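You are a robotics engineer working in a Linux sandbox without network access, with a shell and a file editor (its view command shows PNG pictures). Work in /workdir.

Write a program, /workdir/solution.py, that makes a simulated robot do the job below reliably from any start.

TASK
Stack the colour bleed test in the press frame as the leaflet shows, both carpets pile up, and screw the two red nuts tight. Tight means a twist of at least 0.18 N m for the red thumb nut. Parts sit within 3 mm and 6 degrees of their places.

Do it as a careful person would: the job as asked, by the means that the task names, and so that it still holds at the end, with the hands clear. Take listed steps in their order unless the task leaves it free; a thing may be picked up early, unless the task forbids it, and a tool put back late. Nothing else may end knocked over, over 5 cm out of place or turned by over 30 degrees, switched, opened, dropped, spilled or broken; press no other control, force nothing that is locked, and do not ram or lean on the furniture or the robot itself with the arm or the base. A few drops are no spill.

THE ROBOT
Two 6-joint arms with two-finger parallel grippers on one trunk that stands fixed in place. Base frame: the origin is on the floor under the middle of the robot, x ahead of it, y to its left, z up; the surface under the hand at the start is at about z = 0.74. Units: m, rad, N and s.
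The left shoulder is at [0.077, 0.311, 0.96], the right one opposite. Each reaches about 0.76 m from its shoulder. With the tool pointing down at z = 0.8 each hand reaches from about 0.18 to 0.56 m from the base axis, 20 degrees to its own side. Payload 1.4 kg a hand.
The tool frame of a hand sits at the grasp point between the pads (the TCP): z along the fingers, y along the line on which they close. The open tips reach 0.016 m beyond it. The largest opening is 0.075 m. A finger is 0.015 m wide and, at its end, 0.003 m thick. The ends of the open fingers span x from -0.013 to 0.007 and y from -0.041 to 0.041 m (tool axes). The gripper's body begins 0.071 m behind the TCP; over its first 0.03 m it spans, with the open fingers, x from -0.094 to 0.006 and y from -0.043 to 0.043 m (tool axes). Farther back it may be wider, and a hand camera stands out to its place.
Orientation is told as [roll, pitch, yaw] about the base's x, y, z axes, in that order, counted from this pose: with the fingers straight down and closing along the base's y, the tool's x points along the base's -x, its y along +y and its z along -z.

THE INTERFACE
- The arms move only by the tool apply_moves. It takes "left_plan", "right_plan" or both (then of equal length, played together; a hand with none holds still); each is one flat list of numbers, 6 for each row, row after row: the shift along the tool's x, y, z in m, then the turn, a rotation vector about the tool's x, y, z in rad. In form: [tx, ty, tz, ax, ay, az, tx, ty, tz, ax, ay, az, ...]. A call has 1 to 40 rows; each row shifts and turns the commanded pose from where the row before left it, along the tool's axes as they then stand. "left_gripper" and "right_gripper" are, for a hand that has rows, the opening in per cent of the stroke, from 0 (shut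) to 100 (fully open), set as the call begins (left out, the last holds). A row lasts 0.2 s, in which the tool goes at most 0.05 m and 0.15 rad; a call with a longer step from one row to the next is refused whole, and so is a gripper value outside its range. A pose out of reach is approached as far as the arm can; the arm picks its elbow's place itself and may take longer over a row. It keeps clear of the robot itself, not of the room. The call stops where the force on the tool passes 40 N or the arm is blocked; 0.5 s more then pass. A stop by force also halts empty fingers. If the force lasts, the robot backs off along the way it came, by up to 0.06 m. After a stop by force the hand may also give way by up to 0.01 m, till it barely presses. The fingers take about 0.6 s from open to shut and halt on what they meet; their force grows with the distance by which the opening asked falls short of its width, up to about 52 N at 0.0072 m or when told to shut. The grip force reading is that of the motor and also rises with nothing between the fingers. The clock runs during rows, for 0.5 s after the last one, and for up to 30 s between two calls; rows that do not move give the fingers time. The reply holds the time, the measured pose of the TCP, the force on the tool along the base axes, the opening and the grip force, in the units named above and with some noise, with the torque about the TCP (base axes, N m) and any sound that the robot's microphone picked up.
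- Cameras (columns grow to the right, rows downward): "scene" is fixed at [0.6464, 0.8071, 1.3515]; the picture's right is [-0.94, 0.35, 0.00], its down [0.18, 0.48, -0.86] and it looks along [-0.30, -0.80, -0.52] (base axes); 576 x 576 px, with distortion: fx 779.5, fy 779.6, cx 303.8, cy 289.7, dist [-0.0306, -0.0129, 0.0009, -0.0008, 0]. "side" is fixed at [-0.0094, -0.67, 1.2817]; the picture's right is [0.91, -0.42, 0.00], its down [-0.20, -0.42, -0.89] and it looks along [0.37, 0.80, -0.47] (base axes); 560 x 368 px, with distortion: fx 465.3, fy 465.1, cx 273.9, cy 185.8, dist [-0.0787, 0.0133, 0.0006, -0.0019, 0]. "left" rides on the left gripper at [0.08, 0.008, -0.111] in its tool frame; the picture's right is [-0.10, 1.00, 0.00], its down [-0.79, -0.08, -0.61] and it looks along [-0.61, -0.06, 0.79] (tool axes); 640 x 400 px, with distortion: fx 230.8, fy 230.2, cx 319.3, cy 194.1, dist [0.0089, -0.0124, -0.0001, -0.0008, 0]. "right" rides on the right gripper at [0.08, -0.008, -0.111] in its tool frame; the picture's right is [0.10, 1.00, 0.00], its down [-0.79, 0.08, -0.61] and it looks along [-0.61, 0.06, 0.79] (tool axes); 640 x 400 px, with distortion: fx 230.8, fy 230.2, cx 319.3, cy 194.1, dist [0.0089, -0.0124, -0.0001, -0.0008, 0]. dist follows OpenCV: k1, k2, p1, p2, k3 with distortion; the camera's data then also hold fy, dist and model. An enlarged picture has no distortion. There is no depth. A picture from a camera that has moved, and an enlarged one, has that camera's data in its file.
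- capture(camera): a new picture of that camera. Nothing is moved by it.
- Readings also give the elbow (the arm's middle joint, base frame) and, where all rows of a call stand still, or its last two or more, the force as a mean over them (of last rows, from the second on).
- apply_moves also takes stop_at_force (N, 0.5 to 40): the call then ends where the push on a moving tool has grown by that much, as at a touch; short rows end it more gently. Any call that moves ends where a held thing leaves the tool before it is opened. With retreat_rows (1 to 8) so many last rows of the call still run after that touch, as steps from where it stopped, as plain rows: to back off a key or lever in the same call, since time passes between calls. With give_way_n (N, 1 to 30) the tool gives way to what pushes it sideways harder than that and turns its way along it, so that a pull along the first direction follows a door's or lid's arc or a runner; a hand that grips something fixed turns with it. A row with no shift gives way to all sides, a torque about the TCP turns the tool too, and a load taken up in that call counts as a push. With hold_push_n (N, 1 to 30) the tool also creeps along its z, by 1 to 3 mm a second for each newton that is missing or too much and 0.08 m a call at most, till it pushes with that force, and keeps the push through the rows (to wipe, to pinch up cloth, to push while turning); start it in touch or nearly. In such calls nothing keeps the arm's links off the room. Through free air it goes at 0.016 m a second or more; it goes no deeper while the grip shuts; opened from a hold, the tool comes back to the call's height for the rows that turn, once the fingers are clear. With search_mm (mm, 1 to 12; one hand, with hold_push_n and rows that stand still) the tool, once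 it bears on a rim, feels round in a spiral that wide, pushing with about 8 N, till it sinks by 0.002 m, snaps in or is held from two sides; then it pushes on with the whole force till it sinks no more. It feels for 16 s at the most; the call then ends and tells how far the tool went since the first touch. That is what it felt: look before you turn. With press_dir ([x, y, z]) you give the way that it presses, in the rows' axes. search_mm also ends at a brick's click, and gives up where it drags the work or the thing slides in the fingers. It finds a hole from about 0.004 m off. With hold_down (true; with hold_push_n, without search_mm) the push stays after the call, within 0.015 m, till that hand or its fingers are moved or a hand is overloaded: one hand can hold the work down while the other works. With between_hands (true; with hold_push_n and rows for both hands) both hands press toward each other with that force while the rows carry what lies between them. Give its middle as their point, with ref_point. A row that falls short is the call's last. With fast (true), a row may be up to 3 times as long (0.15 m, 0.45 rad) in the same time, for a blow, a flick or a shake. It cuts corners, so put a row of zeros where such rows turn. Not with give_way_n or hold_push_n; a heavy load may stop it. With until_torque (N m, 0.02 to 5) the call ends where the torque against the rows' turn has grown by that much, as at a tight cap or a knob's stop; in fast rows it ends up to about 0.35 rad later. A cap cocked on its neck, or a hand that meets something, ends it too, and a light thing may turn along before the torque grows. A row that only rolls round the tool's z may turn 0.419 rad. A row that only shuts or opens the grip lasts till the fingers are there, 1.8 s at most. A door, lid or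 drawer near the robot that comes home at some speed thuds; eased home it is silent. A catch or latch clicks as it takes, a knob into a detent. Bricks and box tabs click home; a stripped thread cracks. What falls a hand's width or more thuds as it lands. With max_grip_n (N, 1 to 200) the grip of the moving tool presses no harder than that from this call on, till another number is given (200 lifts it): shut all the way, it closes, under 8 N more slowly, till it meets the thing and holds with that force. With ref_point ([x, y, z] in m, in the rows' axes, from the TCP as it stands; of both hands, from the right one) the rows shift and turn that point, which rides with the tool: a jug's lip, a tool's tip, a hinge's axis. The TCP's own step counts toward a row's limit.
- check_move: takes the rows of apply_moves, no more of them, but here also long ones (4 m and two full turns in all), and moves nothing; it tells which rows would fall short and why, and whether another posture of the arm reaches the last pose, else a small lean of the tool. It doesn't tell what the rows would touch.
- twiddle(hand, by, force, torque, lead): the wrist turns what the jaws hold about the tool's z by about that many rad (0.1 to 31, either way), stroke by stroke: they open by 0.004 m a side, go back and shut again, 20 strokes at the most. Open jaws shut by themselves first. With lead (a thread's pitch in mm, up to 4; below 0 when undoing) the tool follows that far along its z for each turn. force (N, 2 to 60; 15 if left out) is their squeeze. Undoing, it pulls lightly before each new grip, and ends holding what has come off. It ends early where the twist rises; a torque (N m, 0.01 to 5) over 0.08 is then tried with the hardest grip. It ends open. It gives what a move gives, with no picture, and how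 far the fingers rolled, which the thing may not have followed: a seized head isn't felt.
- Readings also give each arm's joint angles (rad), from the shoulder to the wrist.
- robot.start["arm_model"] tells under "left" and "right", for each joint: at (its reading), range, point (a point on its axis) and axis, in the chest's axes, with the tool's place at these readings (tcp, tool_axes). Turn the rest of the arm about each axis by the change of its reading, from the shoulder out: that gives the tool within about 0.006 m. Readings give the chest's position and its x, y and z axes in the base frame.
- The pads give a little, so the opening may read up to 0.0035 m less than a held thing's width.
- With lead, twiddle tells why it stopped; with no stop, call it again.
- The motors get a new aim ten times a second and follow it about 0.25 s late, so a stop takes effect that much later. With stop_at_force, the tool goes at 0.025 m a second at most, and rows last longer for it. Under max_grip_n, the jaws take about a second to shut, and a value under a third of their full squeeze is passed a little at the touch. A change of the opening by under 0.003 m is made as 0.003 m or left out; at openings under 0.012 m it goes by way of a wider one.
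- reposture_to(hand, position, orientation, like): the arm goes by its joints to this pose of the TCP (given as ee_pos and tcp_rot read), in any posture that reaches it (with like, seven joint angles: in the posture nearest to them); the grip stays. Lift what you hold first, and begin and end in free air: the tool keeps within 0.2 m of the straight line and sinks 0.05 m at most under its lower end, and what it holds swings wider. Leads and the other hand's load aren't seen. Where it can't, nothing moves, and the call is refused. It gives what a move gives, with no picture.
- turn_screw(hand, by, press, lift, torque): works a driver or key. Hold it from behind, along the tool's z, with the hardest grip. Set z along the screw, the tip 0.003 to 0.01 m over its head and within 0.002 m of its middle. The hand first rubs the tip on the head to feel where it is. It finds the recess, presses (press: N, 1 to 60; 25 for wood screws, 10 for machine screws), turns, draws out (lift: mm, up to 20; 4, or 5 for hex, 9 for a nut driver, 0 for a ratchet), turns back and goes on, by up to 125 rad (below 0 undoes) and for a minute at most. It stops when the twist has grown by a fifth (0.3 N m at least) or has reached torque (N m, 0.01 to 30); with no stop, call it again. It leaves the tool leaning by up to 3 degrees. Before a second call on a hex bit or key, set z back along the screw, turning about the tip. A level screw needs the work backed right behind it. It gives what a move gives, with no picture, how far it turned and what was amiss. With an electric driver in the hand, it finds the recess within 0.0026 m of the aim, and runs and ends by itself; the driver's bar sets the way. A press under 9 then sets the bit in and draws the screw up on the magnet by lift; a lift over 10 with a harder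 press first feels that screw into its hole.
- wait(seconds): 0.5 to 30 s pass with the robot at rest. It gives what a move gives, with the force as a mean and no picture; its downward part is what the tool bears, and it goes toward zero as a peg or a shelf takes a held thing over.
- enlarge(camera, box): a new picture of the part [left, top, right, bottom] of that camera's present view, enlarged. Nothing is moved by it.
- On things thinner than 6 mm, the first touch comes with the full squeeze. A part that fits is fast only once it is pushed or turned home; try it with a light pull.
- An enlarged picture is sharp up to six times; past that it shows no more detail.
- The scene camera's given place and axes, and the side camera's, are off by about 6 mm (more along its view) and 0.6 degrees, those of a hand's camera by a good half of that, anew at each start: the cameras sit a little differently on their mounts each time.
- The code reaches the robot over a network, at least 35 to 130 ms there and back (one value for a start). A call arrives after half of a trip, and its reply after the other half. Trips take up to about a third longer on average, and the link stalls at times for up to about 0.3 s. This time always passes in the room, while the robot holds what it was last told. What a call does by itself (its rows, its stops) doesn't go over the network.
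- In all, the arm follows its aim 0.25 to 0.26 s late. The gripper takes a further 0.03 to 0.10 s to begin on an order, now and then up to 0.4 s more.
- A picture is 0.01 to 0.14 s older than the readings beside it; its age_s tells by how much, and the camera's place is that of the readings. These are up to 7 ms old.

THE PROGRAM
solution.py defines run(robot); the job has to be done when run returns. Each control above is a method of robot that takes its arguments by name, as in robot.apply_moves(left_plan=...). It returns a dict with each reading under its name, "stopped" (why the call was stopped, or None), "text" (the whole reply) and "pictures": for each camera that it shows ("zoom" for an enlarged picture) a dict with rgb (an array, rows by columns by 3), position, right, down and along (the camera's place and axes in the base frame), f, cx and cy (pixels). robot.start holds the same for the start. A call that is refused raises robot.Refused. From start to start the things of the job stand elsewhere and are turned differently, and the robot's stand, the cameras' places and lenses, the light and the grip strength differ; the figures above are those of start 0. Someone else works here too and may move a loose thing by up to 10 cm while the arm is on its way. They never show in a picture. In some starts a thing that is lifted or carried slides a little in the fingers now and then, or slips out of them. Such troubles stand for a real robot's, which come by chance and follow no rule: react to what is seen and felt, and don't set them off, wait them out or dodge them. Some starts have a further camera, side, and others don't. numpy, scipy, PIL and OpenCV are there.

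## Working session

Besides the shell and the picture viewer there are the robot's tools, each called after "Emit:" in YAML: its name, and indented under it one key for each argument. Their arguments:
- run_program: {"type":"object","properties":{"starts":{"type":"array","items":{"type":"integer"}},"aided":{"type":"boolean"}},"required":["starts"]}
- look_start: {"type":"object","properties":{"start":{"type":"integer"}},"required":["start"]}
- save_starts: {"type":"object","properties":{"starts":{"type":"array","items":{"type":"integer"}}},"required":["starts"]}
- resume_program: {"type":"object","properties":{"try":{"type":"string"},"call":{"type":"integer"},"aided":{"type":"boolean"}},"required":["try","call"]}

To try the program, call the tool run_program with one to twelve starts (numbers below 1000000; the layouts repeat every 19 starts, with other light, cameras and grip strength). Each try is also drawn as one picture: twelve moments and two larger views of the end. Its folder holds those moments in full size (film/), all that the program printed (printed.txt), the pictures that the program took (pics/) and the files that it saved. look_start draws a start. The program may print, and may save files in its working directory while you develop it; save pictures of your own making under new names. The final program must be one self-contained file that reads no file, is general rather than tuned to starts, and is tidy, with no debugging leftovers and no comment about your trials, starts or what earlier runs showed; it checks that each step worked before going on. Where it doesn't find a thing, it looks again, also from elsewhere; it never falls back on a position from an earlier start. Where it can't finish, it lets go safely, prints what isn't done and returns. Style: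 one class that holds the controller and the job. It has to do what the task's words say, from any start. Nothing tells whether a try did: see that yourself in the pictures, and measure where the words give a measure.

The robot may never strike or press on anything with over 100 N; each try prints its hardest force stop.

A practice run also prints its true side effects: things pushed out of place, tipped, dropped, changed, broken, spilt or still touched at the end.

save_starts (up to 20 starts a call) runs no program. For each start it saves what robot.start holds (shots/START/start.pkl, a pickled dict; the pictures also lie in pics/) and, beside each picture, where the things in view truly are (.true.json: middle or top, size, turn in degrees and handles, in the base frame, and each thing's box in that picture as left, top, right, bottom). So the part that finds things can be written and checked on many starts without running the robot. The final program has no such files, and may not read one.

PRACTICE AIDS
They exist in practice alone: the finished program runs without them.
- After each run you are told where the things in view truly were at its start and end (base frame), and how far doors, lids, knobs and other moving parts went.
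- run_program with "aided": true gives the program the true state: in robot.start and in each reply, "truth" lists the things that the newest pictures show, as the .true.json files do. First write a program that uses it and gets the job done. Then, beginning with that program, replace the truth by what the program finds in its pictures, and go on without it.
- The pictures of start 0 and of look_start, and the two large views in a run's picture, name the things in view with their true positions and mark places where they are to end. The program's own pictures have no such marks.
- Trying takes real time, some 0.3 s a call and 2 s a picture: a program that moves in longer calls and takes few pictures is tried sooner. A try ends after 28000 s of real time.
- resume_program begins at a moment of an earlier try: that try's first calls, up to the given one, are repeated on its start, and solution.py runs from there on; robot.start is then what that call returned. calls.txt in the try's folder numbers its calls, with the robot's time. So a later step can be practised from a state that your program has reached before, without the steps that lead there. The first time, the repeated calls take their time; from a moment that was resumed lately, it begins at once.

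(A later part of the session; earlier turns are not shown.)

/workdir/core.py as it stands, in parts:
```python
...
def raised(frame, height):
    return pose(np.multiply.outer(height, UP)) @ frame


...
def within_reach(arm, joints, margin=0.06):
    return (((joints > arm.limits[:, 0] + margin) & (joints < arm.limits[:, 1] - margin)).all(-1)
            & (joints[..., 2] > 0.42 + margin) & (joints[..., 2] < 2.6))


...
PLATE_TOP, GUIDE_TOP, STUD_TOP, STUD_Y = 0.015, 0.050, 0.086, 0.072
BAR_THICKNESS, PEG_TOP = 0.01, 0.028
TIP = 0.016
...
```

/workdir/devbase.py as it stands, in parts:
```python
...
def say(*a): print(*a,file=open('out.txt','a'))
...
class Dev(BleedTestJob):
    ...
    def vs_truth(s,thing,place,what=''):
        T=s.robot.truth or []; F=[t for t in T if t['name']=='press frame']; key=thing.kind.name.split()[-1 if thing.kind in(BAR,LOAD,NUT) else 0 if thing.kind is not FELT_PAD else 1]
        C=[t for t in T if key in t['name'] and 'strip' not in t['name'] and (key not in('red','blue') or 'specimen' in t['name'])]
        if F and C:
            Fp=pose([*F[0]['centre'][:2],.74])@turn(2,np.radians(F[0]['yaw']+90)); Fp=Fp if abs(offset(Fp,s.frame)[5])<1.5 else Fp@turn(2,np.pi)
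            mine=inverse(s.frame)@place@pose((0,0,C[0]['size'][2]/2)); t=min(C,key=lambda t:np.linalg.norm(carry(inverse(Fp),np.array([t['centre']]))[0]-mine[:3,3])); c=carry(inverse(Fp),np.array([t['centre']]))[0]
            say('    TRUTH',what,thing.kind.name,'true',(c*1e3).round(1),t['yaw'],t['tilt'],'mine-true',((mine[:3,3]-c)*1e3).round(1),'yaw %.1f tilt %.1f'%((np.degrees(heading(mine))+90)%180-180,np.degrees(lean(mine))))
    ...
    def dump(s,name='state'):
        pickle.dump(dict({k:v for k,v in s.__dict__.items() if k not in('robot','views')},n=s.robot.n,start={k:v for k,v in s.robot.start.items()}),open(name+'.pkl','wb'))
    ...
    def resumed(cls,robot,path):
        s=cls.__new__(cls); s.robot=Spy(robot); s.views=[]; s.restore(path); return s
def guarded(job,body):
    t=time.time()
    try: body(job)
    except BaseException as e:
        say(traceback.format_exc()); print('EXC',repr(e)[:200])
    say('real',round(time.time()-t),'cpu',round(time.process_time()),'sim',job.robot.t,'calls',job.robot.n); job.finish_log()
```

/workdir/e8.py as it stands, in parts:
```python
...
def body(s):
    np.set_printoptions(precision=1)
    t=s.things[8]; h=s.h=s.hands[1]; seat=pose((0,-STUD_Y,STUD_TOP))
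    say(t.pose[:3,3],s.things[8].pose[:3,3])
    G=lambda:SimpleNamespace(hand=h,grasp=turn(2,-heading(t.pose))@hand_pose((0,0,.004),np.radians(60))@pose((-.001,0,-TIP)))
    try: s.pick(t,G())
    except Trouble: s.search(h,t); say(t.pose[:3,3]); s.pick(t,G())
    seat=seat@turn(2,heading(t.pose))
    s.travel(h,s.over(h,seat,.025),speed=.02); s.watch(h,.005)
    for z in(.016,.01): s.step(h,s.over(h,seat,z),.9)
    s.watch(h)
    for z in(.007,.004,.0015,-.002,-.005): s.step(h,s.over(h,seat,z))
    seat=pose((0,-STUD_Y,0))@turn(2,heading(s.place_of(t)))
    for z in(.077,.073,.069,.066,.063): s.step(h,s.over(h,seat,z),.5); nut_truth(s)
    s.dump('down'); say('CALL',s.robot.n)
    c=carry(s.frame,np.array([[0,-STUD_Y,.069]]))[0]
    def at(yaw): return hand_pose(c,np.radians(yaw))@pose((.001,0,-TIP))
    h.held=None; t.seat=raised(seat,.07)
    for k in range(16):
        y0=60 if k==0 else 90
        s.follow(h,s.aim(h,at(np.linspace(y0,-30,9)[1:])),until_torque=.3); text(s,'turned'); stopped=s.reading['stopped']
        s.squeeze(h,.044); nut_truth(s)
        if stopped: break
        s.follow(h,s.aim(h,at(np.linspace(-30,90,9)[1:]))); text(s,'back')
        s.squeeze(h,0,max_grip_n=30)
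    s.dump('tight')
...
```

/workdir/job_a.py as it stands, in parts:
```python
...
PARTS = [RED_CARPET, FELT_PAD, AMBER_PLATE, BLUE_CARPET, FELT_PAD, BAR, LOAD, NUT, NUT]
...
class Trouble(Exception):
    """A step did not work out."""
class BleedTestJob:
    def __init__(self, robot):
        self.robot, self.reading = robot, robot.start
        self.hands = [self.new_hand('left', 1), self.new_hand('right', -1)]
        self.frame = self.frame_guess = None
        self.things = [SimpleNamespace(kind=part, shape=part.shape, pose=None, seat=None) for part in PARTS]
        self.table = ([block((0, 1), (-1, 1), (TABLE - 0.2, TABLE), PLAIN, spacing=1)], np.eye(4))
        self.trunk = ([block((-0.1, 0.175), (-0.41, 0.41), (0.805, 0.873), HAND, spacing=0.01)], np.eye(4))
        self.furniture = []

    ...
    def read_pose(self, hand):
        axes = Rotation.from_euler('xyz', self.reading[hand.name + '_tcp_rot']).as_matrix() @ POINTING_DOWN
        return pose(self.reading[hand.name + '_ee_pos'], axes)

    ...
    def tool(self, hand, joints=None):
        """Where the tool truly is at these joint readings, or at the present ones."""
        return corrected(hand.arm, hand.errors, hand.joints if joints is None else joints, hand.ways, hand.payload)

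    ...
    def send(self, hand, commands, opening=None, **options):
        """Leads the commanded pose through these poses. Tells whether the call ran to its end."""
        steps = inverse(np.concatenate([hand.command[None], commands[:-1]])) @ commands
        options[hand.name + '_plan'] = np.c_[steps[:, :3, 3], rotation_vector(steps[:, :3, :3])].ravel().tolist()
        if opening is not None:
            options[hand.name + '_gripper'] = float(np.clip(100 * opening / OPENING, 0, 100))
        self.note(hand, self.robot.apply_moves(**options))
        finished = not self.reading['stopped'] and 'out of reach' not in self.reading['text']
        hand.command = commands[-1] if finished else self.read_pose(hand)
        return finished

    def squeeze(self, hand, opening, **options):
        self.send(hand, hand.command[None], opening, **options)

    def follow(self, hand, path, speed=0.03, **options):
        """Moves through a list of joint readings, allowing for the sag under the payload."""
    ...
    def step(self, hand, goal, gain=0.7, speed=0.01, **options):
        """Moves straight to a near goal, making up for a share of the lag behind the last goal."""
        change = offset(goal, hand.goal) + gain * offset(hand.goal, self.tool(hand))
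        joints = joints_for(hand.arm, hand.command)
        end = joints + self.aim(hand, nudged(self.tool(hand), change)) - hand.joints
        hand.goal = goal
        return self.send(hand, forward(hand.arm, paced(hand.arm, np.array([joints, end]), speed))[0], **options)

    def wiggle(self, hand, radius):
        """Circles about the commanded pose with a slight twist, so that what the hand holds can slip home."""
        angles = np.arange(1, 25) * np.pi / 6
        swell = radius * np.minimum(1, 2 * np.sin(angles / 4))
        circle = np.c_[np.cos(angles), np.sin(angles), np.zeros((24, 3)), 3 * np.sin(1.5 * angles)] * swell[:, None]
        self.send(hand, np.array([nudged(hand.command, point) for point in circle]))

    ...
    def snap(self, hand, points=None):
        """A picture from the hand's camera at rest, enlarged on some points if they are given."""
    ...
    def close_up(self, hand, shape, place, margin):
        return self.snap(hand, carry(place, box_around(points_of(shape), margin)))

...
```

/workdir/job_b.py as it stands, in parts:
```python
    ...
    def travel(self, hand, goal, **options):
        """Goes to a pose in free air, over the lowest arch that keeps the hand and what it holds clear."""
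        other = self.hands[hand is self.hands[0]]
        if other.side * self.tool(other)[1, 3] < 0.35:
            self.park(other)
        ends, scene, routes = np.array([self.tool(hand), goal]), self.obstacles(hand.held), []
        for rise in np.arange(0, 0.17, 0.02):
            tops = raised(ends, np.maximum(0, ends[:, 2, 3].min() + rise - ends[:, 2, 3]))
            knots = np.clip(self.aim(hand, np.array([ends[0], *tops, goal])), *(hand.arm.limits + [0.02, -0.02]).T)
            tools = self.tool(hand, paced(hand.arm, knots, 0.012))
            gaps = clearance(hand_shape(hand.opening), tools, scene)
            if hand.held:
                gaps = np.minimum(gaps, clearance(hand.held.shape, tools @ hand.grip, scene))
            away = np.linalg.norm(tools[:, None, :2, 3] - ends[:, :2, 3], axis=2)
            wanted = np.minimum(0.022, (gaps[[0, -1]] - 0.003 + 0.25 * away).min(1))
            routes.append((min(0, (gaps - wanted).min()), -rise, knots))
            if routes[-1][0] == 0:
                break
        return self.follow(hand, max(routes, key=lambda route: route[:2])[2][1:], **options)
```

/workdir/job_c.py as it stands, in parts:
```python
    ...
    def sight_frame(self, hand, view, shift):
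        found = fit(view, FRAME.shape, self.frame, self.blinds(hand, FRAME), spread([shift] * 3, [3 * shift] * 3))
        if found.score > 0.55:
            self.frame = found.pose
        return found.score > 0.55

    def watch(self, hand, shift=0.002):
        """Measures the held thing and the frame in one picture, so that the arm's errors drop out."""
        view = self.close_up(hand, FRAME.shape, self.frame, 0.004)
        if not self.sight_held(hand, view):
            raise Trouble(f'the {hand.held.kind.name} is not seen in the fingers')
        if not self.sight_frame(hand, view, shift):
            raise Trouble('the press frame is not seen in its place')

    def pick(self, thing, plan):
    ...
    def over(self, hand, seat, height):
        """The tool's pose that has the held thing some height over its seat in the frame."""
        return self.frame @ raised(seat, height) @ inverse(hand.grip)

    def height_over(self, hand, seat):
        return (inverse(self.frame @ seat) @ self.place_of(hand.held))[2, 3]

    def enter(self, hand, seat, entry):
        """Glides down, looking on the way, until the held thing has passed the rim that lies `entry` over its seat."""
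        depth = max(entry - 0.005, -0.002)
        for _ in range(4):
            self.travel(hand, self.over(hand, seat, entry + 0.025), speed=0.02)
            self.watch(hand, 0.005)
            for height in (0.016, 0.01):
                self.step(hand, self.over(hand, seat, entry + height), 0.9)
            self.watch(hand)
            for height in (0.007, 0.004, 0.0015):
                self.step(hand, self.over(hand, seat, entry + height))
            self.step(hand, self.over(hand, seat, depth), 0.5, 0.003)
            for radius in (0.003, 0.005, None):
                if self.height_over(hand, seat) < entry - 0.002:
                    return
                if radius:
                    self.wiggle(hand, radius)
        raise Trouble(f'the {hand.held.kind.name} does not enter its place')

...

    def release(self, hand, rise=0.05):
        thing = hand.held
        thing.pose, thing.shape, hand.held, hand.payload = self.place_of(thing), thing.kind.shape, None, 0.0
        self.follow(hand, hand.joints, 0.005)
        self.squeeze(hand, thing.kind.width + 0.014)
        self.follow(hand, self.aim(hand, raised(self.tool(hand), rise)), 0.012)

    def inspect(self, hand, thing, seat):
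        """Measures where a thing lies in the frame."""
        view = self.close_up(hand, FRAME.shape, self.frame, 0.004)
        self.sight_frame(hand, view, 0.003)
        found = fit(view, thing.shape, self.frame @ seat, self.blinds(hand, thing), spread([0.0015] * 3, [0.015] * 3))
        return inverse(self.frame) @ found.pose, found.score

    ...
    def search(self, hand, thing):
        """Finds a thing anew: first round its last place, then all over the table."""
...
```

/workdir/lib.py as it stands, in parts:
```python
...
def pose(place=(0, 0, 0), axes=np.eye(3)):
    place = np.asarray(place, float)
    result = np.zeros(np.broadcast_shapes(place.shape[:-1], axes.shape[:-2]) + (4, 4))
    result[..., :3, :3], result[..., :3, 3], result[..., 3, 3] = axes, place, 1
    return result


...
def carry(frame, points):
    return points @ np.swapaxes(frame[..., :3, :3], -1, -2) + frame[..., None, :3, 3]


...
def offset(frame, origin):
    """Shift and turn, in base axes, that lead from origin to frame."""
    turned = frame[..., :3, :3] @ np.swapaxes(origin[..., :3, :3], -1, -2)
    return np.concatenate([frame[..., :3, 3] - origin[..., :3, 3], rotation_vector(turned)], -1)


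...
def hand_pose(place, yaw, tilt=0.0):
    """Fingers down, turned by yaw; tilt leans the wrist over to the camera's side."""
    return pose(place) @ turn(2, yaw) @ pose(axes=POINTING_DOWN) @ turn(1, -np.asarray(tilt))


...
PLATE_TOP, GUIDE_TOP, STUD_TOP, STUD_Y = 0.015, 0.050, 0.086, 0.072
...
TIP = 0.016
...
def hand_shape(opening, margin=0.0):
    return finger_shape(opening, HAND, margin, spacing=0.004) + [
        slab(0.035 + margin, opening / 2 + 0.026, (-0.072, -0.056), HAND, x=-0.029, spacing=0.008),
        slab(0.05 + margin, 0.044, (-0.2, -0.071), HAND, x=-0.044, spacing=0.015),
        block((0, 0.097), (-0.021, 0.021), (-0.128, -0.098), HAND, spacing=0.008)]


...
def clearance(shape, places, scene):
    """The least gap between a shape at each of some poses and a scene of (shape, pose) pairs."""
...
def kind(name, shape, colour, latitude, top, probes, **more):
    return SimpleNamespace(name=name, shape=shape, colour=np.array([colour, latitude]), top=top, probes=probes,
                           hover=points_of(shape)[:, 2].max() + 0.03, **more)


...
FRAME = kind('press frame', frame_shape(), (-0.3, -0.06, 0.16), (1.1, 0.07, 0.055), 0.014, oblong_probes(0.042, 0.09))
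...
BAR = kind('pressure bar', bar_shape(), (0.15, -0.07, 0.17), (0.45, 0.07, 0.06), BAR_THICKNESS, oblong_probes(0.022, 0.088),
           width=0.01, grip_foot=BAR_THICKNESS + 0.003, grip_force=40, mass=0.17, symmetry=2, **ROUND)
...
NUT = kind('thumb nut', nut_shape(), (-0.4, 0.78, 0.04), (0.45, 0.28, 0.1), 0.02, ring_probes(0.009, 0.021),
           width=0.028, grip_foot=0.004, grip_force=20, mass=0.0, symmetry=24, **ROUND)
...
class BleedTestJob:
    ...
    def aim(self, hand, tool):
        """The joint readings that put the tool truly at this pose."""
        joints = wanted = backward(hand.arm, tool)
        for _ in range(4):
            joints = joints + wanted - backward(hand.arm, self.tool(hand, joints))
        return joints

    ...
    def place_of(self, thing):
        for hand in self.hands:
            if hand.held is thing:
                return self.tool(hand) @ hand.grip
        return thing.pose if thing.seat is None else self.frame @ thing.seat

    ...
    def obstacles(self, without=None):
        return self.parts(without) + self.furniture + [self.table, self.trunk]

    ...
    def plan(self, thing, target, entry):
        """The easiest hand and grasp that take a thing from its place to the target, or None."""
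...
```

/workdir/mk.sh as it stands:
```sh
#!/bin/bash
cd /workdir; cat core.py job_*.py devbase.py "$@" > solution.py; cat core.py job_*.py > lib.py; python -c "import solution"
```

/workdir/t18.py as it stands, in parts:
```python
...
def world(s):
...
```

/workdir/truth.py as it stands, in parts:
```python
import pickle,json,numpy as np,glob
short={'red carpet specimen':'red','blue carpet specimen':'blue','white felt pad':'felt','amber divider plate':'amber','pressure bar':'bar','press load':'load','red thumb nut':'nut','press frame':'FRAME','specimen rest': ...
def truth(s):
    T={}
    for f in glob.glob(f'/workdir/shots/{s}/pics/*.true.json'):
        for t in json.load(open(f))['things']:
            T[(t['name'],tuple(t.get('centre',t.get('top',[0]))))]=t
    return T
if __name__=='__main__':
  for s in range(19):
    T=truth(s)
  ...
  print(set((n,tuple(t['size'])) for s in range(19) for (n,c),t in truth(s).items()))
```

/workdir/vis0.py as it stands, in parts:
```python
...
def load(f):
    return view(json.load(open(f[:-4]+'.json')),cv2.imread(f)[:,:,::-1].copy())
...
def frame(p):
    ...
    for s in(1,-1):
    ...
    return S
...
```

View /workdir/start0/pics/000_scene.png

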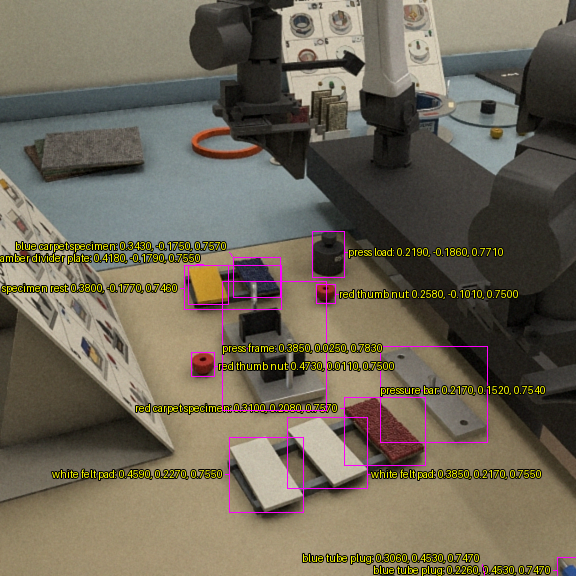

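```bash
cd /workdir && ls runs/018_start0/film runs/018_start0/pics | head -70; tail -5 runs/018_start0/calls.txt | cut -c1-300; cat runs/018_start0/printed.txt; python - <<'E'
import pickle
L=pickle.load(open('runs/018_start0/log.pkl','rb'))
for n,k,r in L[-1:]:
    for t in r.get('truth',[]): print(t)
E
```

```text
runs/018_start0/film:
00_543s.png
01_543s.png
02_577s.png
03_577s.png
04_577s.png
05_577s.png
06_609s.png
07_609s.png
08_609s.png
09_609s.png
10_628s.png
11_628s.png

runs/018_start0/pics:
428_zoom.json
428_zoom.png
432_zoom.json
432_zoom.png
435_right.json
435_right.png
438_zoom.json
438_zoom.png
441_zoom.json
441_zoom.png
448_zoom.json
448_zoom.png
452_zoom.json
452_zoom.png
456_zoom.json
456_zoom.png
465_right.json
465_right.png
468_right.json
468_right.png
471_right.json
471_right.png
474_right.json
474_right.png
477_right.json
477_right.png
481_right.json
481_right.png
488_right.json
488_right.png
494_right.json
494_right.png
441 624.1 s apply_moves
442 626.0 s apply_moves
443 627.0 s apply_moves
444 628.1 s wait
445 628.2 s capture
{'name': 'red carpet specimen', 'centre': [0.385, 0.026, 0.76], 'size': [0.1, 0.044, 0.01], 'yaw': -91.0, 'tilt': 0, 'foot_top_z': [0.755, 0.765]}
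{'name': 'white felt pad', 'centre': [0.383, 0.026, 0.768], 'size': [0.1, 0.044, 0.006], 'yaw': -91.0, 'tilt': 0, 'foot_top_z': [0.765, 0.771]}
{'name': 'amber divider plate', 'centre': [0.384, 0.027, 0.774], 'size': [0.1, 0.044, 0.006], 'yaw': -91.0, 'tilt': 0, 'foot_top_z': [0.771, 0.777]}
{'name': 'blue carpet specimen', 'centre': [0.385, 0.026, 0.782], 'size': [0.1, 0.044, 0.01], 'yaw': -91.0, 'tilt': 0, 'foot_top_z': [0.777, 0.787]}
{'name': 'white felt pad', 'centre': [0.384, 0.025, 0.789], 'size': [0.1, 0.044, 0.006], 'yaw': -91.0, 'tilt': 0, 'foot_top_z': [0.786, 0.792]}
{'name': 'pressure bar', 'centre': [0.385, 0.025, 0.806], 'size': [0.176, 0.044, 0.028], 'yaw': 89.0, 'tilt': 0, 'foot_top_z': [0.792, 0.82]}
{'name': 'press load', 'centre': [0.385, 0.025, 0.833], 'size': [0.05, 0.05, 0.062], 'yaw': 35.0, 'tilt': 0, 'foot_top_z': [0.802, 0.864]}
{'name': 'red thumb nut', 'centre': [0.473, 0.011, 0.75], 'size': [0.028, 0.028, 0.02], 'yaw': 32.0, 'tilt': 0, 'foot_top_z': [0.74, 0.76]}
{'name': 'red thumb nut', 'centre': [0.383, -0.046, 0.819], 'size': [0.028, 0.028, 0.02], 'yaw': -146.0, 'tilt': 0, 'foot_top_z': [0.809, 0.829]}
{'name': 'press frame', 'centre': [0.384, 0.026, 0.783], 'size': [0.18, 0.084, 0.086], 'yaw': -91.0, 'tilt': 0, 'foot_top_z': [0.74, 0.826]}
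{'name': 'specimen rest', 'centre': [0.38, -0.177, 0.746], 'size': [0.078, 0.131, 0.012], 'yaw': -93.0, 'tilt': 0, 'foot_top_z': [0.74, 0.752]}
{'name': 'blue tube plug', 'centre': [0.226, 0.453, 0.747], 'size': [0.015, 0.015, 0.048], 'yaw': 1.0, 'tilt': 90, 'foot_top_z': [0.739, 0.756]}
{'name': 'blue tube plug', 'centre': [0.306, 0.453, 0.747], 'size': [0.015, 0.015, 0.048], 'yaw': 1.0, 'tilt': 90, 'foot_top_z': [0.739, 0.756]}
{'name': 'leaflet', 'centre': [0.649, -0.053, 0.873], 'size': [0.42, 0.193, 0.265], 'yaw': -87.0, 'tilt': 0, 'foot_top_z': [0.74, 1.005]}
{'name': 'specimen rest', 'centre': [0.385, 0.217, 0.746], 'size': [0.078, 0.206, 0.012], 'yaw': -83.0, 'tilt': 0, 'foot_top_z': [0.74, 0.752]}
{'name': 'green tube plug', 'centre': [0.266, 0.633, 0.747], 'size': [0.015, 0.015, 0.048], 'yaw': 1.0, 'tilt': 90, 'foot_top_z': [0.739, 0.756]}
```

View /workdir/runs/018_start0/film.png

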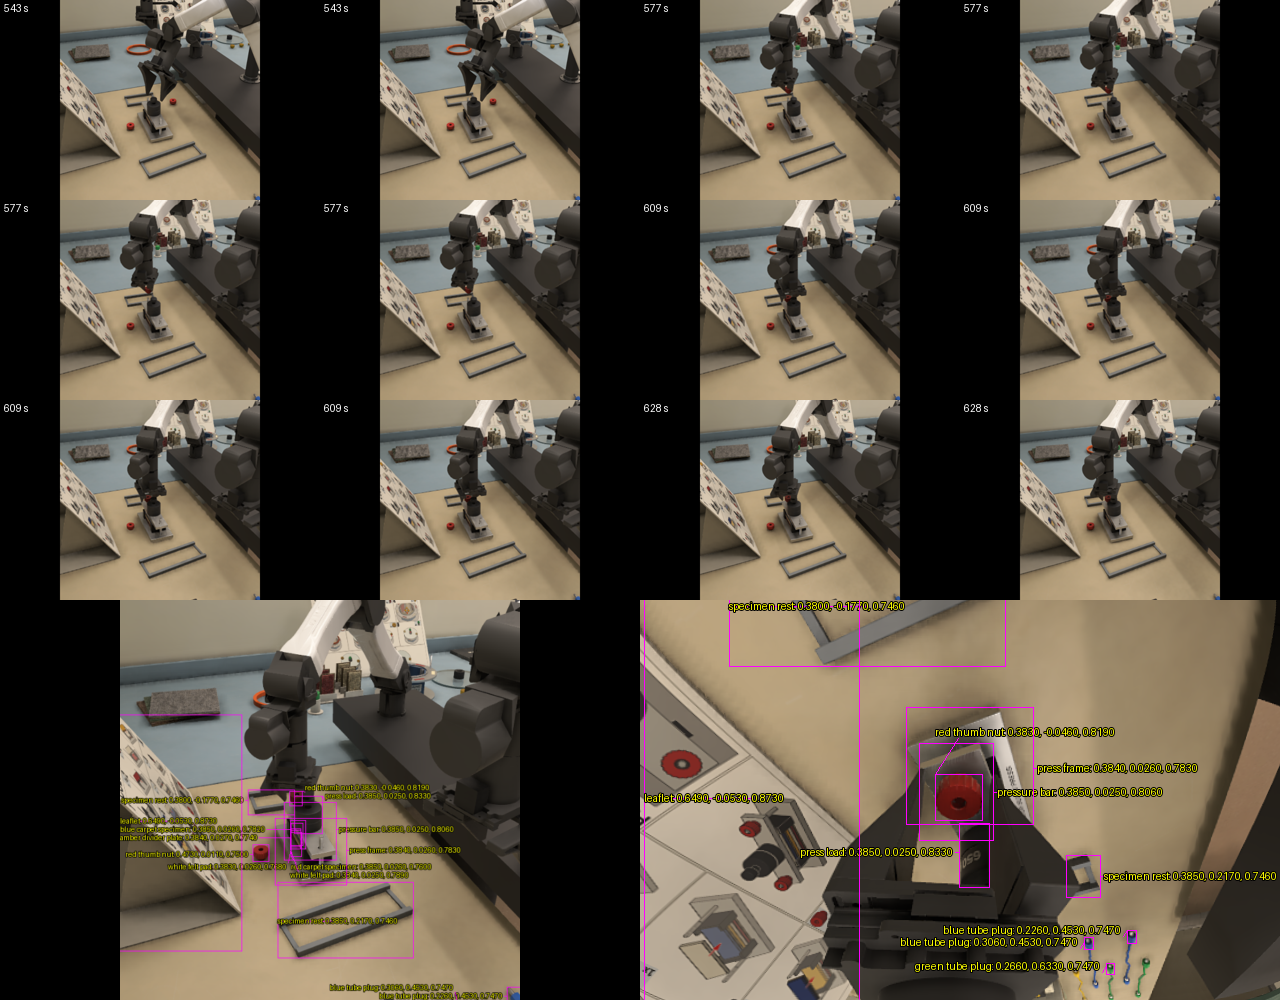

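```bash
cd /workdir && sed -e 's/        if stopped: break/        n=n+1 if stopped else 0\n        if n>=4: break/' -e 's/    for k in range(16):/    n=0\n    for k in range(26):/' e8.py > e9.py && ./mk.sh e9.py && tail -12 e9.py
```

```text
    h.held=None; t.seat=raised(seat,.07)
    n=0
    for k in range(26):
        y0=60 if k==0 else 90
        s.follow(h,s.aim(h,at(np.linspace(y0,-30,9)[1:])),until_torque=.3); text(s,'turned'); stopped=s.reading['stopped']
        s.squeeze(h,.044); nut_truth(s)
        n=n+1 if stopped else 0
        if n>=4: break
        s.follow(h,s.aim(h,at(np.linspace(-30,90,9)[1:]))); text(s,'back')
        s.squeeze(h,0,max_grip_n=30)
    s.dump('tight')
def run(robot): guarded(Dev.resumed(robot,'/workdir/runs/012_start0/p6.pkl'),body)
```

Emit:
resume_program:
  try: "012_start0"
  call: 381
  aided: true

```text
start 0: the program ran to its end; ended at 953 s after 206 calls; force stops 0; side effects: none; picture: runs/019_start0/film.png
truly, at the start (base frame, m): red carpet specimen middle [0.31, 0.208, 0.757], turned -81.0 degrees; white felt pad middle [0.385, 0.217, 0.755], turned -80.0 degrees; amber divider plate middle [0.418, -0.179, 0.755], turned -95.0 degrees; blue carpet specimen middle [0.343, -0.175, 0.757], turned -91.0 degrees; white felt pad middle [0.459, 0.227, 0.755], turned -85.0 degrees; pressure bar middle [0.217, 0.152, 0.754], turned -86.0 degrees; press load middle [0.219, -0.186, 0.771], turned -147.0 degrees; red thumb nut middle [0.473, 0.011, 0.75], turned 32.0 degrees; red thumb nut middle [0.258, -0.101, 0.75], turned 90.0 degrees; specimen rest middle [0.38, -0.177, 0.746], turned -93.0 degrees; blue tube plug middle [0.226, 0.453, 0.747], turned 1.0 degrees; blue tube plug middle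 [0.306, 0.453, 0.747], turned 1.0 degrees; press frame middle [0.385, 0.025, 0.783], turned -90.0 degrees; green tube plug middle [0.266, 0.633, 0.747], turned 1.0 degrees; green tube plug middle [0.186, 0.633, 0.747], turned 1.0 degrees; yellow tube plug middle [0.346, 0.633, 0.747], turned 1.0 degrees
truly, at the end (base frame, m): red carpet specimen middle [0.382, 0.027, 0.76], turned -93.0 degrees; white felt pad middle [0.381, 0.028, 0.768], turned -93.0 degrees; amber divider plate middle [0.381, 0.028, 0.774], turned -93.0 degrees; blue carpet specimen middle [0.382, 0.028, 0.782], turned -93.0 degrees; white felt pad middle [0.381, 0.027, 0.789], turned -93.0 degrees; pressure bar middle [0.381, 0.028, 0.806], turned 87.0 degrees; press load middle [0.38, 0.028, 0.833], turned 32.0 degrees; red thumb nut middle [0.473, 0.011, 0.75], turned 32.0 degrees; red thumb nut middle [0.378, -0.045, 0.817], turned 153.0 degrees; press frame middle [0.381, 0.027, 0.783], turned -93.0 degrees; specimen rest middle [0.38, -0.177, 0.746], turned -93.0 degrees; blue tube plug middle [0.226, 0.453, 0.747], turned 1.0 degrees; leaflet middle [0.649, -0.053, 0.873], turned -87.0 degrees; blue tube plug middle [0.306, 0.453, 0.747], turned 1.0 degrees; specimen rest middle [0.385, 0.217, 0.746], turned -83.0 degrees; green tube plug middle [0.266, 0.633, 0.747], turned 1.0 degrees
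```

```bash
cd /workdir && grep -E "turned|back|  T " runs/019_start0/out.txt | grep -v '!!' | sed -e 's/stopped in row \([0-9]*\).*measured one/STOP\1/' | cut -c1-170 | tail -82
```

```text
   T [([0.385, -0.047, 0.825], 92.0, 3)] [([0.385, 0.025, 0.783], -90.0)]
   T [([0.385, -0.047, 0.822], 92.0, 2)] [([0.385, 0.025, 0.783], -90.0)]
   T [([0.385, -0.047, 0.822], 92.0, 2)] [([0.385, 0.025, 0.783], -90.0)]
   T [([0.385, -0.047, 0.822], 92.0, 2)] [([0.385, 0.025, 0.783], -90.0)]
   turned 432 604.9 None F [2.1, 1.0, 2.4] M [0.01, 0.0, 0.04] 0.026 [ -1.2 -70.4  88.2] yaw -29.2
   T [([0.385, -0.047, 0.82], -3.0, 0)] [([0.385, 0.025, 0.783], -90.0)]
   back 436 611.6 None F [2.4, 1.9, -0.9] M [-0.03, 0.02, 0.01] 0.044 [  1.2 -76.6  82.9] yaw 89.4
   turned 438 615.6 STOP7 F [0.0, 1.1, 1.2] M [0.02, -0.21, 0.07] 0.0272 [ -8.3 -73.4  83.1] yaw 63.8
   T [([0.378, -0.045, 0.82], -29.0, 0)] [([0.382, 0.027, 0.783], -93.0)]
   back 442 624.2 None F [6.3, 6.0, 0.9] M [-0.07, 0.02, -0.12] 0.044 [ 26.7 -57.   91.3] yaw 88.9
   turned 444 630.9 None F [2.0, -0.1, 2.0] M [0.01, -0.05, 0.04] 0.0 [  7.8 -79.2  86.4] yaw -30.2
   T [([0.378, -0.045, 0.82], -58.0, 0)] [([0.382, 0.027, 0.783], -93.0)]
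   back 448 637.6 None F [3.7, 3.4, 0.9] M [0.04, -0.01, -0.09] 0.0436 [ 24.7 -55.1  91.3] yaw 89.0
   turned 450 644.3 None F [2.0, -2.2, 0.6] M [0.03, 0.0, 0.01] 0.0 [  8.  -78.9  85.9] yaw -30.4
   T [([0.378, -0.045, 0.82], -103.0, 0)] [([0.382, 0.027, 0.783], -93.0)]
   back 454 651.2 None F [6.7, 6.2, 0.7] M [0.02, 0.12, -0.05] 0.0436 [ 24.7 -54.   91.5] yaw 89.3
   turned 456 657.9 None F [2.6, 0.1, -0.1] M [-0.03, -0.01, 0.05] 0.0 [ 10.2 -76.5  83.4] yaw -30.7
   T [([0.378, -0.045, 0.819], -159.0, 0)] [([0.382, 0.027, 0.783], -93.0)]
   back 460 664.8 None F [1.7, 2.3, -0.5] M [0.03, 0.0, -0.08] 0.044 [ 24.9 -55.   90.8] yaw 88.6
   turned 462 671.7 None F [1.9, -2.2, 0.0] M [0.09, -0.02, 0.01] 0.0004 [  7.9 -79.3  85.6] yaw -30.6
   T [([0.378, -0.045, 0.819], 161.0, 0)] [([0.382, 0.027, 0.783], -93.0)]
   back 466 678.6 None F [3.5, 3.8, 1.5] M [0.03, 0.06, -0.1] 0.044 [ 26.2 -55.9  90.8] yaw 88.9
   turned 468 685.5 None F [5.4, 1.5, 1.9] M [-0.06, -0.01, 0.06] 0.0 [  6.9 -81.   85.3] yaw -30.3
   T [([0.378, -0.045, 0.819], 125.0, 0)] [([0.382, 0.027, 0.783], -93.0)]
   back 472 692.5 None F [6.9, 6.5, 1.5] M [-0.09, 0.05, -0.15] 0.044 [ 27.1 -55.9  91. ] yaw 89.0
   turned 474 699.1 None F [1.9, 1.4, 0.1] M [0.01, -0.04, 0.02] 0.0004 [  9.4 -77.2  83.2] yaw -30.4
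   T [([0.378, -0.045, 0.819], 60.0, 0)] [([0.382, 0.027, 0.783], -93.0)]
   back 478 706.0 None F [0.2, 1.4, 0.7] M [0.01, -0.04, -0.13] 0.0444 [ 26.1 -56.6  90.9] yaw 88.9
   turned 480 712.7 None F [2.4, -1.5, 1.6] M [0.05, 0.04, 0.02] 0.0 [  7.6 -79.   85.4] yaw -30.1
   T [([0.378, -0.045, 0.819], 39.0, 0)] [([0.382, 0.027, 0.783], -93.0)]
   back 484 719.6 None F [1.5, 2.9, 0.8] M [0.03, -0.04, -0.12] 0.0432 [ 27.  -55.8  90.3] yaw 88.9
   turned 486 726.3 None F [0.0, -2.0, 0.7] M [0.06, 0.0, 0.04] 0.0 [  7.7 -79.   83.5] yaw -30.5
   T [([0.378, -0.045, 0.819], -10.0, 0)] [([0.382, 0.027, 0.783], -93.0)]
   back 490 733.1 None F [7.4, 7.6, 0.7] M [-0.08, 0.0, -0.11] 0.0432 [ 28.6 -57.5  90.6] yaw 88.9
   turned 492 739.8 None F [6.8, 1.0, 0.4] M [0.05, 0.05, 0.05] 0.0 [  8.2 -78.4  83. ] yaw -30.4
   T [([0.378, -0.045, 0.818], -58.0, 0)] [([0.382, 0.027, 0.783], -93.0)]
   back 496 746.5 None F [3.9, 3.4, 0.6] M [0.06, 0.02, -0.11] 0.044 [ 27.  -56.4  90.5] yaw 89.0
   turned 498 753.2 None F [1.1, -2.8, 1.1] M [0.07, 0.05, 0.03] 0.0 [  6.8 -80.4  85.2] yaw -30.5
   T [([0.378, -0.045, 0.818], -94.0, 0)] [([0.382, 0.027, 0.783], -93.0)]
   back 502 759.9 None F [4.1, 5.0, 1.7] M [-0.02, 0.06, -0.13] 0.0436 [ 27.8 -56.5  90.5] yaw 88.9
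   turned 504 766.6 None F [3.4, -0.2, 0.2] M [-0.05, -0.01, 0.05] 0.0 [  7.9 -78.5  82.8] yaw -30.5
   T [([0.378, -0.045, 0.818], -147.0, 0)] [([0.382, 0.027, 0.783], -93.0)]
   back 508 773.5 None F [3.6, 4.3, 2.1] M [0.01, 0.03, -0.07] 0.0444 [ 26.6 -56.3  90.9] yaw 89.1
   turned 510 780.2 None F [6.9, 0.7, 0.6] M [0.06, 0.1, 0.06] 0.0 [  7.2 -79.8  85.3] yaw -30.1
   T [([0.378, -0.045, 0.818], 168.0, 0)] [([0.382, 0.027, 0.783], -93.0)]
   back 514 786.9 None F [6.0, 6.7, 0.7] M [-0.03, 0.05, -0.09] 0.044 [ 28.2 -56.9  90.5] yaw 89.0
   turned 516 793.6 None F [-4.0, -3.9, -1.4] M [-0.03, -0.07, 0.06] 0.0 [  7.8 -80.5  81.6] yaw -30.7
   T [([0.378, -0.045, 0.818], 124.0, 0)] [([0.382, 0.027, 0.783], -93.0)]
   back 520 800.5 None F [4.1, 4.5, 1.2] M [-0.03, 0.05, -0.08] 0.0436 [ 28.1 -57.   90. ] yaw 89.1
   turned 522 807.2 None F [2.9, 0.5, 0.4] M [-0.07, 0.01, 0.02] 0.0 [  7.4 -79.4  82.3] yaw -30.4
   T [([0.378, -0.045, 0.818], 84.0, 0)] [([0.382, 0.027, 0.783], -93.0)]
   back 526 813.9 None F [3.7, 3.2, 0.8] M [0.0, 0.02, -0.1] 0.044 [ 28.5 -57.4  89.6] yaw 88.6
   turned 528 820.6 None F [2.6, 0.0, 0.9] M [-0.08, 0.0, 0.03] 0.0 [  6.3 -81.5  81.8] yaw -30.3
   T [([0.378, -0.045, 0.818], 37.0, 0)] [([0.382, 0.027, 0.783], -93.0)]
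   back 532 827.3 None F [4.6, 4.8, 0.9] M [-0.02, 0.06, -0.1] 0.0432 [ 28.3 -57.1  90.1] yaw 88.9
   turned 534 834.1 None F [-4.2, -3.3, -0.6] M [-0.04, -0.07, 0.08] 0.0 [  7.2 -80.7  82.6] yaw -30.1
   T [([0.378, -0.045, 0.817], -4.0, 0)] [([0.382, 0.027, 0.783], -93.0)]
   back 538 841.2 None F [7.9, 6.1, 1.1] M [0.03, 0.1, -0.13] 0.0436 [ 27.6 -56.   90.6] yaw 89.4
   turned 540 847.9 None F [1.5, -0.6, 0.3] M [0.02, 0.01, 0.01] 0.0 [  8.1 -78.8  81.6] yaw -30.1
   T [([0.378, -0.045, 0.817], -55.0, 0)] [([0.381, 0.027, 0.783], -93.0)]
   back 544 854.9 None F [3.4, 4.6, 1.6] M [0.04, -0.01, -0.09] 0.0436 [ 27.6 -57.5  90.5] yaw 88.9
   turned 546 861.7 None F [-0.7, -3.6, 1.2] M [0.05, -0.05, 0.08] 0.0 [  8.7 -78.7  82.3] yaw -30.1
   T [([0.378, -0.045, 0.817], -83.0, 0)] [([0.381, 0.027, 0.783], -93.0)]
   back 550 868.8 None F [2.5, 3.2, 0.8] M [-0.02, -0.06, -0.12] 0.0436 [ 27.3 -57.2  89.8] yaw 89.0
   turned 552 875.5 None F [2.1, -0.3, 1.8] M [0.02, 0.03, 0.04] 0.0 [  5.3 -82.1  82.9] yaw -29.9
   T [([0.378, -0.045, 0.817], -95.0, 0)] [([0.381, 0.027, 0.783], -93.0)]
   back 556 882.2 None F [3.2, 3.2, 1.3] M [-0.01, -0.02, -0.11] 0.0436 [ 27.3 -57.7  89.9] yaw 88.7
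   turned 558 889.0 None F [5.6, 2.4, -0.2] M [-0.06, 0.07, 0.05] 0.0 [  6.2 -81.5  83.9] yaw -30.1
   T [([0.378, -0.045, 0.817], -101.0, 0)] [([0.381, 0.027, 0.783], -93.0)]
   back 562 895.9 None F [1.4, 1.7, 0.5] M [0.07, -0.03, -0.09] 0.0436 [ 28.8 -57.5  89.6] yaw 89.2
   turned 564 902.6 None F [3.7, 0.7, 1.3] M [0.05, 0.04, 0.02] 0.0 [  6.5 -80.7  83.1] yaw -30.1
   T [([0.378, -0.045, 0.817], -145.0, 0)] [([0.381, 0.027, 0.783], -93.0)]
   back 568 909.5 None F [0.8, 2.2, 0.0] M [0.01, -0.07, -0.13] 0.0444 [ 28.1 -58.3  90. ] yaw 89.2
   turned 570 916.2 None F [1.9, -0.2, 1.0] M [0.01, -0.01, 0.03] 0.0 [  6.7 -81.3  83.1] yaw -29.8
   T [([0.378, -0.045, 0.817], -148.0, 0)] [([0.381, 0.027, 0.783], -93.0)]
   back 574 923.2 None F [3.3, 4.5, 2.6] M [0.04, 0.0, -0.1] 0.0432 [ 29.2 -58.1  89.9] yaw 89.2
   turned 576 929.8 None F [2.9, -0.6, 0.9] M [0.06, 0.03, 0.01] 0.0 [  6.8 -80.5  81.7] yaw -30.0
   T [([0.378, -0.045, 0.817], 170.0, 0)] [([0.381, 0.027, 0.783], -93.0)]
   back 580 936.8 None F [2.1, 1.1, 0.3] M [0.04, -0.01, -0.12] 0.0432 [ 27.5 -57.7  89.3] yaw 89.0
   turned 582 943.4 None F [4.2, -0.8, 3.2] M [0.04, 0.07, 0.07] 0.0 [  5.8 -81.8  83.2] yaw -29.6
   T [([0.378, -0.045, 0.817], 172.0, 0)] [([0.381, 0.027, 0.783], -93.0)]
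   back 586 950.6 None F [3.5, 3.9, 2.5] M [-0.03, 0.03, -0.11] 0.0436 [ 28.5 -58.7  89.6] yaw 89.1
```

```bash
cd /workdir
cat > t20.py <<'E'
from t18 import *
j=world(0); z=PLATE_TOP
for i,t in enumerate(j.things[:7]): t.seat=pose((0,0,z if i<6 else .062)); z+=t.kind.top
c=carry(j.frame,np.array([[0,-STUD_Y,.067]]))[0]
ys=np.arange(-30,121,10)
for op in(.027,.044):
  for tilt in(0,10,20):
    P=hand_pose(c,np.radians(ys),np.radians(tilt))@pose((.001,0,-TIP))
    print(op,tilt,(1e3*clearance(hand_shape(op),P,[(j.things[6].shape,j.place_of(j.things[6]))])).round())
print(ys); print(j.hands[0].arm.limits, j.hands[0].arm.points, j.hands[0].arm.tool)
E
python t20.py
```

```text
0.027 0 [18. 17. 17. 18. 18. 15.  9.  6.  1.  0.  4.  7. 10.  7.  4.  0.]
0.027 10 [13. 15. 16. 18. 19. 16. 12.  9.  8. 10. 14. 17. 17. 17. 14. 10.]
0.027 20 [10. 12. 15. 20. 20. 16. 14. 14. 15. 18. 21. 23. 26. 23. 21. 18.]
0.044 0 [11. 10. 10. 10. 12.  9.  4.  1. -3. -0.  4.  8. 13.  8.  4. -0.]
0.044 10 [ 8.  8.  8. 12. 13.  9.  6.  5.  7.  9. 14. 17. 20. 17. 14.  9.]
0.044 20 [ 5.  5.  9. 13. 14. 11. 10. 10. 14. 17. 22. 24. 29. 24. 22. 17.]
[-30 -20 -10   0  10  20  30  40  50  60  70  80  90 100 110 120]
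[[-2.5831  3.0194]
 [-1.5359  2.0595]
 [ 0.0349  3.0543]
 [-1.5359  1.5359]
 [ 0.0349  3.1067]
 [-2.0595  2.0595]] [[ 0.06    0.2999  0.9192]
 [ 0.08    0.2999  0.9601]
 [ 0.08    0.2998  1.2241]
 [ 0.0199  0.2999  1.4691]
 [-0.0196  0.2999  1.5431]
 [ 0.0199  0.2646  1.5431]] [[ 1.     -0.0001 -0.      0.0639]
 [-0.     -0.     -1.      0.1335]
 [ 0.0001  1.     -0.      1.5431]
 [ 0.      0.      0.      1.    ]]
```

```bash
cd /workdir && cat > job_d.py <<'E'

    # -------------------------------------------------------------------------------------------- nuts

    def plan_strokes(self, nut):
        """The hand, and its poses about the stud's foot on the bar, that give the longest clockwise stroke."""
        yaws, tilts = np.meshgrid(np.radians(np.arange(180, -180, -5)), np.radians(np.arange(-10, 46, 5)))
        grasps = hand_pose((0, 0, 0), yaws, tilts) @ pose((0.005, 0, 0.012 - TIP))
        grasps = raised(grasps, 0.005 - carry(grasps, np.array([[0.006, 0, TIP], [-0.004, 0, TIP]]))[..., 2].min(-1))
        tools, plans = (self.stud_foot(nut) @ grasps).reshape(-1, 4, 4), []
        scene = [item for item in self.obstacles(nut) if item[0] not in (FRAME.shape, BAR.shape)]
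        gaps = np.min([clearance(hand_shape(opening), tools, scene) for opening in (NUT.width, NUT.width + 0.016)], 0)
        for hand in self.hands:
            joints = self.aim(hand, np.stack([tools, raised(tools, 0.03)]))
            able = (within_reach(hand.arm, joints, 0.08).all(0) & (gaps > 0.006)).reshape(yaws.shape)
            for row, allowed, room in zip(grasps, able, gaps.reshape(yaws.shape)):
                for first in np.flatnonzero(allowed):
                    span = (first + np.arange(np.argmin(np.r_[np.roll(allowed, -first)[:37], False]))) % len(row)
                    plans.append(SimpleNamespace(hand=hand, grasps=row[span], merit=len(span) * min(room[span].min(), 0.012) ** 0.3))
        return max(plans, key=lambda plan: plan.merit, default=None)

    def stud_foot(self, nut):
        return pose(carry(self.frame, np.array([[0, np.sign(nut.seat[1, 3]) * STUD_Y, BAR_TOP]]))[0])
E
sed -i 's/^BAR_THICKNESS, PEG_TOP = 0.01, 0.028/BAR_THICKNESS, PEG_TOP, BAR_TOP = 0.01, 0.028, 0.062/' core.py
./mk.sh e9.py; cat > t21.py <<'E'
from t18 import *
for s in range(19):
    j=world(s); z=PLATE_TOP; t0=time.time()
    for i,t in enumerate(j.things): t.seat=pose((0,0,z if i<6 else .062)) if i<7 else pose((0,STUD_Y*(15-2*i),.07)); z+=t.kind.top
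    out=[]
    for t in j.things[7:]:
        p=j.plan_strokes(t)
        if p is None: out.append('NONE'); continue
        Y=lambda g:np.degrees(np.arctan2(-g[1,0],-g[0,0]))
        out.append('%s %d..%d (%d) t%d m%.1f'%(p.hand.name[0],Y(p.grasps[0]),Y(p.grasps[-1]),5*len(p.grasps)-5,np.degrees(np.arcsin(-p.grasps[0][2,0])),p.merit))
    print(s,j.frame[:2,3],out,round(time.time()-t0,1))
E
python t21.py
```

```text
0 [0.385 0.025] ['l 75..-105 (180) t14 m8.2', 'l 20..-160 (180) t5 m8.7'] 11.9
1 [ 0.485 -0.025] ['l 75..-105 (180) t14 m8.2', 'r 135..-45 (180) t14 m8.4'] 11.2
2 [ 0.485 -0.075] ['r 109..-40 (150) t14 m6.8', 'r 130..-50 (180) t14 m8.4'] 10.2
3 [ 0.435 -0.075] ['r 150..-29 (180) t10 m8.5', 'r 130..-50 (180) t14 m8.4'] 10.7
4 [0.385 0.025] ['l 75..-105 (180) t14 m8.2', 'l 20..-160 (180) t5 m8.7'] 11.3
5 [ 0.385 -0.025] ['r 160..-20 (180) t4 m8.7', 'r 140..-40 (180) t14 m8.4'] 10.2
6 [0.385 0.075] ['l 85..-95 (180) t14 m8.2', 'l 14..-160 (175) t-5 m8.9'] 10.9
7 [0.485 0.025] ['l 85..-95 (180) t14 m8.2', 'r 135..-45 (180) t14 m8.4'] 10.9
8 [0.485 0.025] ['l 85..-95 (180) t14 m8.2', 'r 135..-45 (180) t14 m8.4'] 11.6
9 [0.385 0.075] ['l 85..-95 (180) t14 m8.2', 'l 14..-160 (175) t-5 m8.9'] 11.6
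10 [ 0.435 -0.025] ['l 75..-105 (180) t14 m8.2', 'r 140..-40 (180) t14 m8.4'] 11.4
11 [0.435 0.025] ['l 80..-100 (180) t14 m8.2', 'r 145..-34 (180) t14 m8.4'] 11.8
12 [ 0.385 -0.025] ['r 160..-20 (180) t4 m8.7', 'r 140..-40 (180) t14 m8.4'] 11.6
13 [ 0.485 -0.025] ['l 75..-105 (180) t14 m8.2', 'r 135..-45 (180) t14 m8.4'] 11.3
14 [ 0.435 -0.075] ['r 150..-29 (180) t10 m8.5', 'r 130..-50 (180) t14 m8.4'] 11.3
15 [ 0.535 -0.025] ['l 9..-100 (110) t35 m5.8', 'r 100..-55 (155) t14 m7.3'] 12.0
16 [ 0.385 -0.075] ['r 160..-19 (180) t0 m8.8', 'r 135..-45 (180) t14 m8.4'] 12.3
17 [0.385 0.025] ['l 75..-105 (180) t14 m8.2', 'l 20..-160 (180) t5 m8.7'] 11.8
18 [0.385 0.025] ['l 75..-105 (180) t14 m8.2', 'l 20..-160 (180) t5 m8.7'] 11.7
```

```bash
cd /workdir && cp job_c.py old/job_c_v1.py && python - <<'E'
import re
a=open('job_a.py').read()
a=a.replace("""        self.things = [SimpleNamespace(kind=part, shape=part.shape, pose=None, seat=None) for part in PARTS]
""","""        self.things = [SimpleNamespace(kind=part, shape=part.shape, pose=None, seat=None, turned=0.0) for part in PARTS]
""")
a=a.replace("""        hand.command = commands[-1] if finished else self.read_pose(hand)
        return finished
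""","""        hand.command = commands[-1] if finished else self.read_pose(hand)
        if hand.held and hand.opening < hand.held.kind.width / 2:
            raise Trouble(f'the {hand.held.kind.name} slipped out of the fingers')
        return finished
""")
open('job_a.py','w').write(a)
b=open('job_b.py').read()
b=b.replace("""        return self.follow(hand, max(routes, key=lambda route: route[:2])[2][1:], **options)
""","""        self.follow(hand, max(routes, key=lambda route: route[:2])[2][1:], **options)
        if np.linalg.norm(offset(self.tool(hand), goal)[:3]) > 0.025:
            raise Trouble(f'the {hand.name} hand was stopped on its way')
""")
open('job_b.py','w').write(b)
c=open('job_c.py').read()
i=c.index("    def enter(self"); j=c.index("    def release(self")
c=c[:i]+'''    def descend(self, hand, seat, entry):
        """Glides down to the seat, past the rim that lies `entry` over it, and wiggles where the held thing catches."""
        inner = np.linspace(entry - 0.006, -0.002, 2 + int(max(entry - 0.004, 0) / 0.009))
        for height in np.r_[entry + np.array([0.007, 0.004, 0.0015, -0.002]), inner[inner > -0.0021]]:
            self.step(hand, self.over(hand, seat, height), *((0.7, 0.01) if height > entry else (0.5, 0.004)))
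            radii = [0.005, 0.003]
            while height < entry and self.height_over(hand, seat) > max(height + 0.003, 0.003):
                if not radii:
                    return False
                self.wiggle(hand, radii.pop())
        return True

    def insert(self, hand, seat, entry):
        """Lines the held thing up over its seat by sight and lowers it home."""
        self.travel(hand, self.over(hand, seat, entry + 0.025), speed=0.02)
        self.watch(hand, 0.005)
        for height in (0.016, 0.01):
            self.step(hand, self.over(hand, seat, entry + height), 0.9)
        self.watch(hand)
        if not self.descend(hand, seat, entry):
            raise Trouble(f'the {hand.held.kind.name} does not go down into its place')

'''+c[j:]
open('job_c.py','w').write(c)
E
cat > e10.py <<'E'
def nut_truth(s,h):
    s.snap(h); T=s.robot.truth; say('   T',[(t['centre'],t['yaw'],t['tilt']) for t in T if ('nut' in t['name'] and t['centre'][2]>.78) or t['name'] in('press frame','pressure bar')])
def text(s,h,w,goal): say('  ',w,s.robot.n,s.robot.t,(s.reading['stopped'] or '')[:18],'F',s.reading[h.name+'_force'],'M',s.reading[h.name+'_moment'],h.opening,'err',(offset(s.tool(h),goal)*1e3).round(1))
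def body(s):
    np.set_printoptions(precision=1)
    for t,side in zip(s.things[7:],(1,-1)):
        t.turned=0; seat=pose((0,side*STUD_Y,.070))
        p=s.plan(t,s.frame@seat,.016); h=p.hand
        try: s.pick(t,p)
        except Trouble: s.search(h,t); p=s.plan(t,s.frame@seat,.016); h=p.hand; s.pick(t,p)
        seat=seat@p.spin
        for k in range(3):
            try: s.insert(h,seat,.016); break
            except Trouble as e: say(e)
        s.release(h); t.seat,sc=s.inspect(h,t,seat); s.vs_truth(t,s.place_of(t),'end'); say('  SEAT',round(sc,2),(offset(t.seat,seat)*1e3).round(1),'call',s.robot.n); t.seat=seat
    s.dump('p8')
    for t in s.things[7:]:
        p=s.plan_strokes(t); h=p.hand
        s.travel(h,raised(s.stud_foot(t)@p.grasps[0],.04),opening=.044)
        s.sight_frame(h,s.close_up(h,FRAME.shape,s.frame,.004),.004)
        tools=s.stud_foot(t)@p.grasps; path=s.aim(h,tools)
        for z in(.025,.012,.004,0): s.step(h,raised(tools[0],z))
        n=0
        for k in range(22):
            s.squeeze(h,0,max_grip_n=20)
            if n==0: ok=s.follow(h,path[1:],until_torque=.12); text(s,h,'turned',tools[-1])
            else:
                for i in range(1,9): s.follow(h,path[i]); text(s,h,'slow',tools[i]); nut_truth(s,h)
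                ok=False
            s.squeeze(h,.044); nut_truth(s,h)
            n=0 if ok else n+1
            if n>=2: break
            i=np.abs(path[:,5]-h.joints[5]).argmin()
            s.follow(h,path[i::-1]); text(s,h,'back',tools[0])
        s.follow(h,s.aim(h,raised(s.tool(h),.05)),.012)
def run(robot): guarded(Dev.resumed(robot,'/workdir/runs/012_start0/p6.pkl'),body)
E
./mk.sh e10.py
```

```text
(no output)
```

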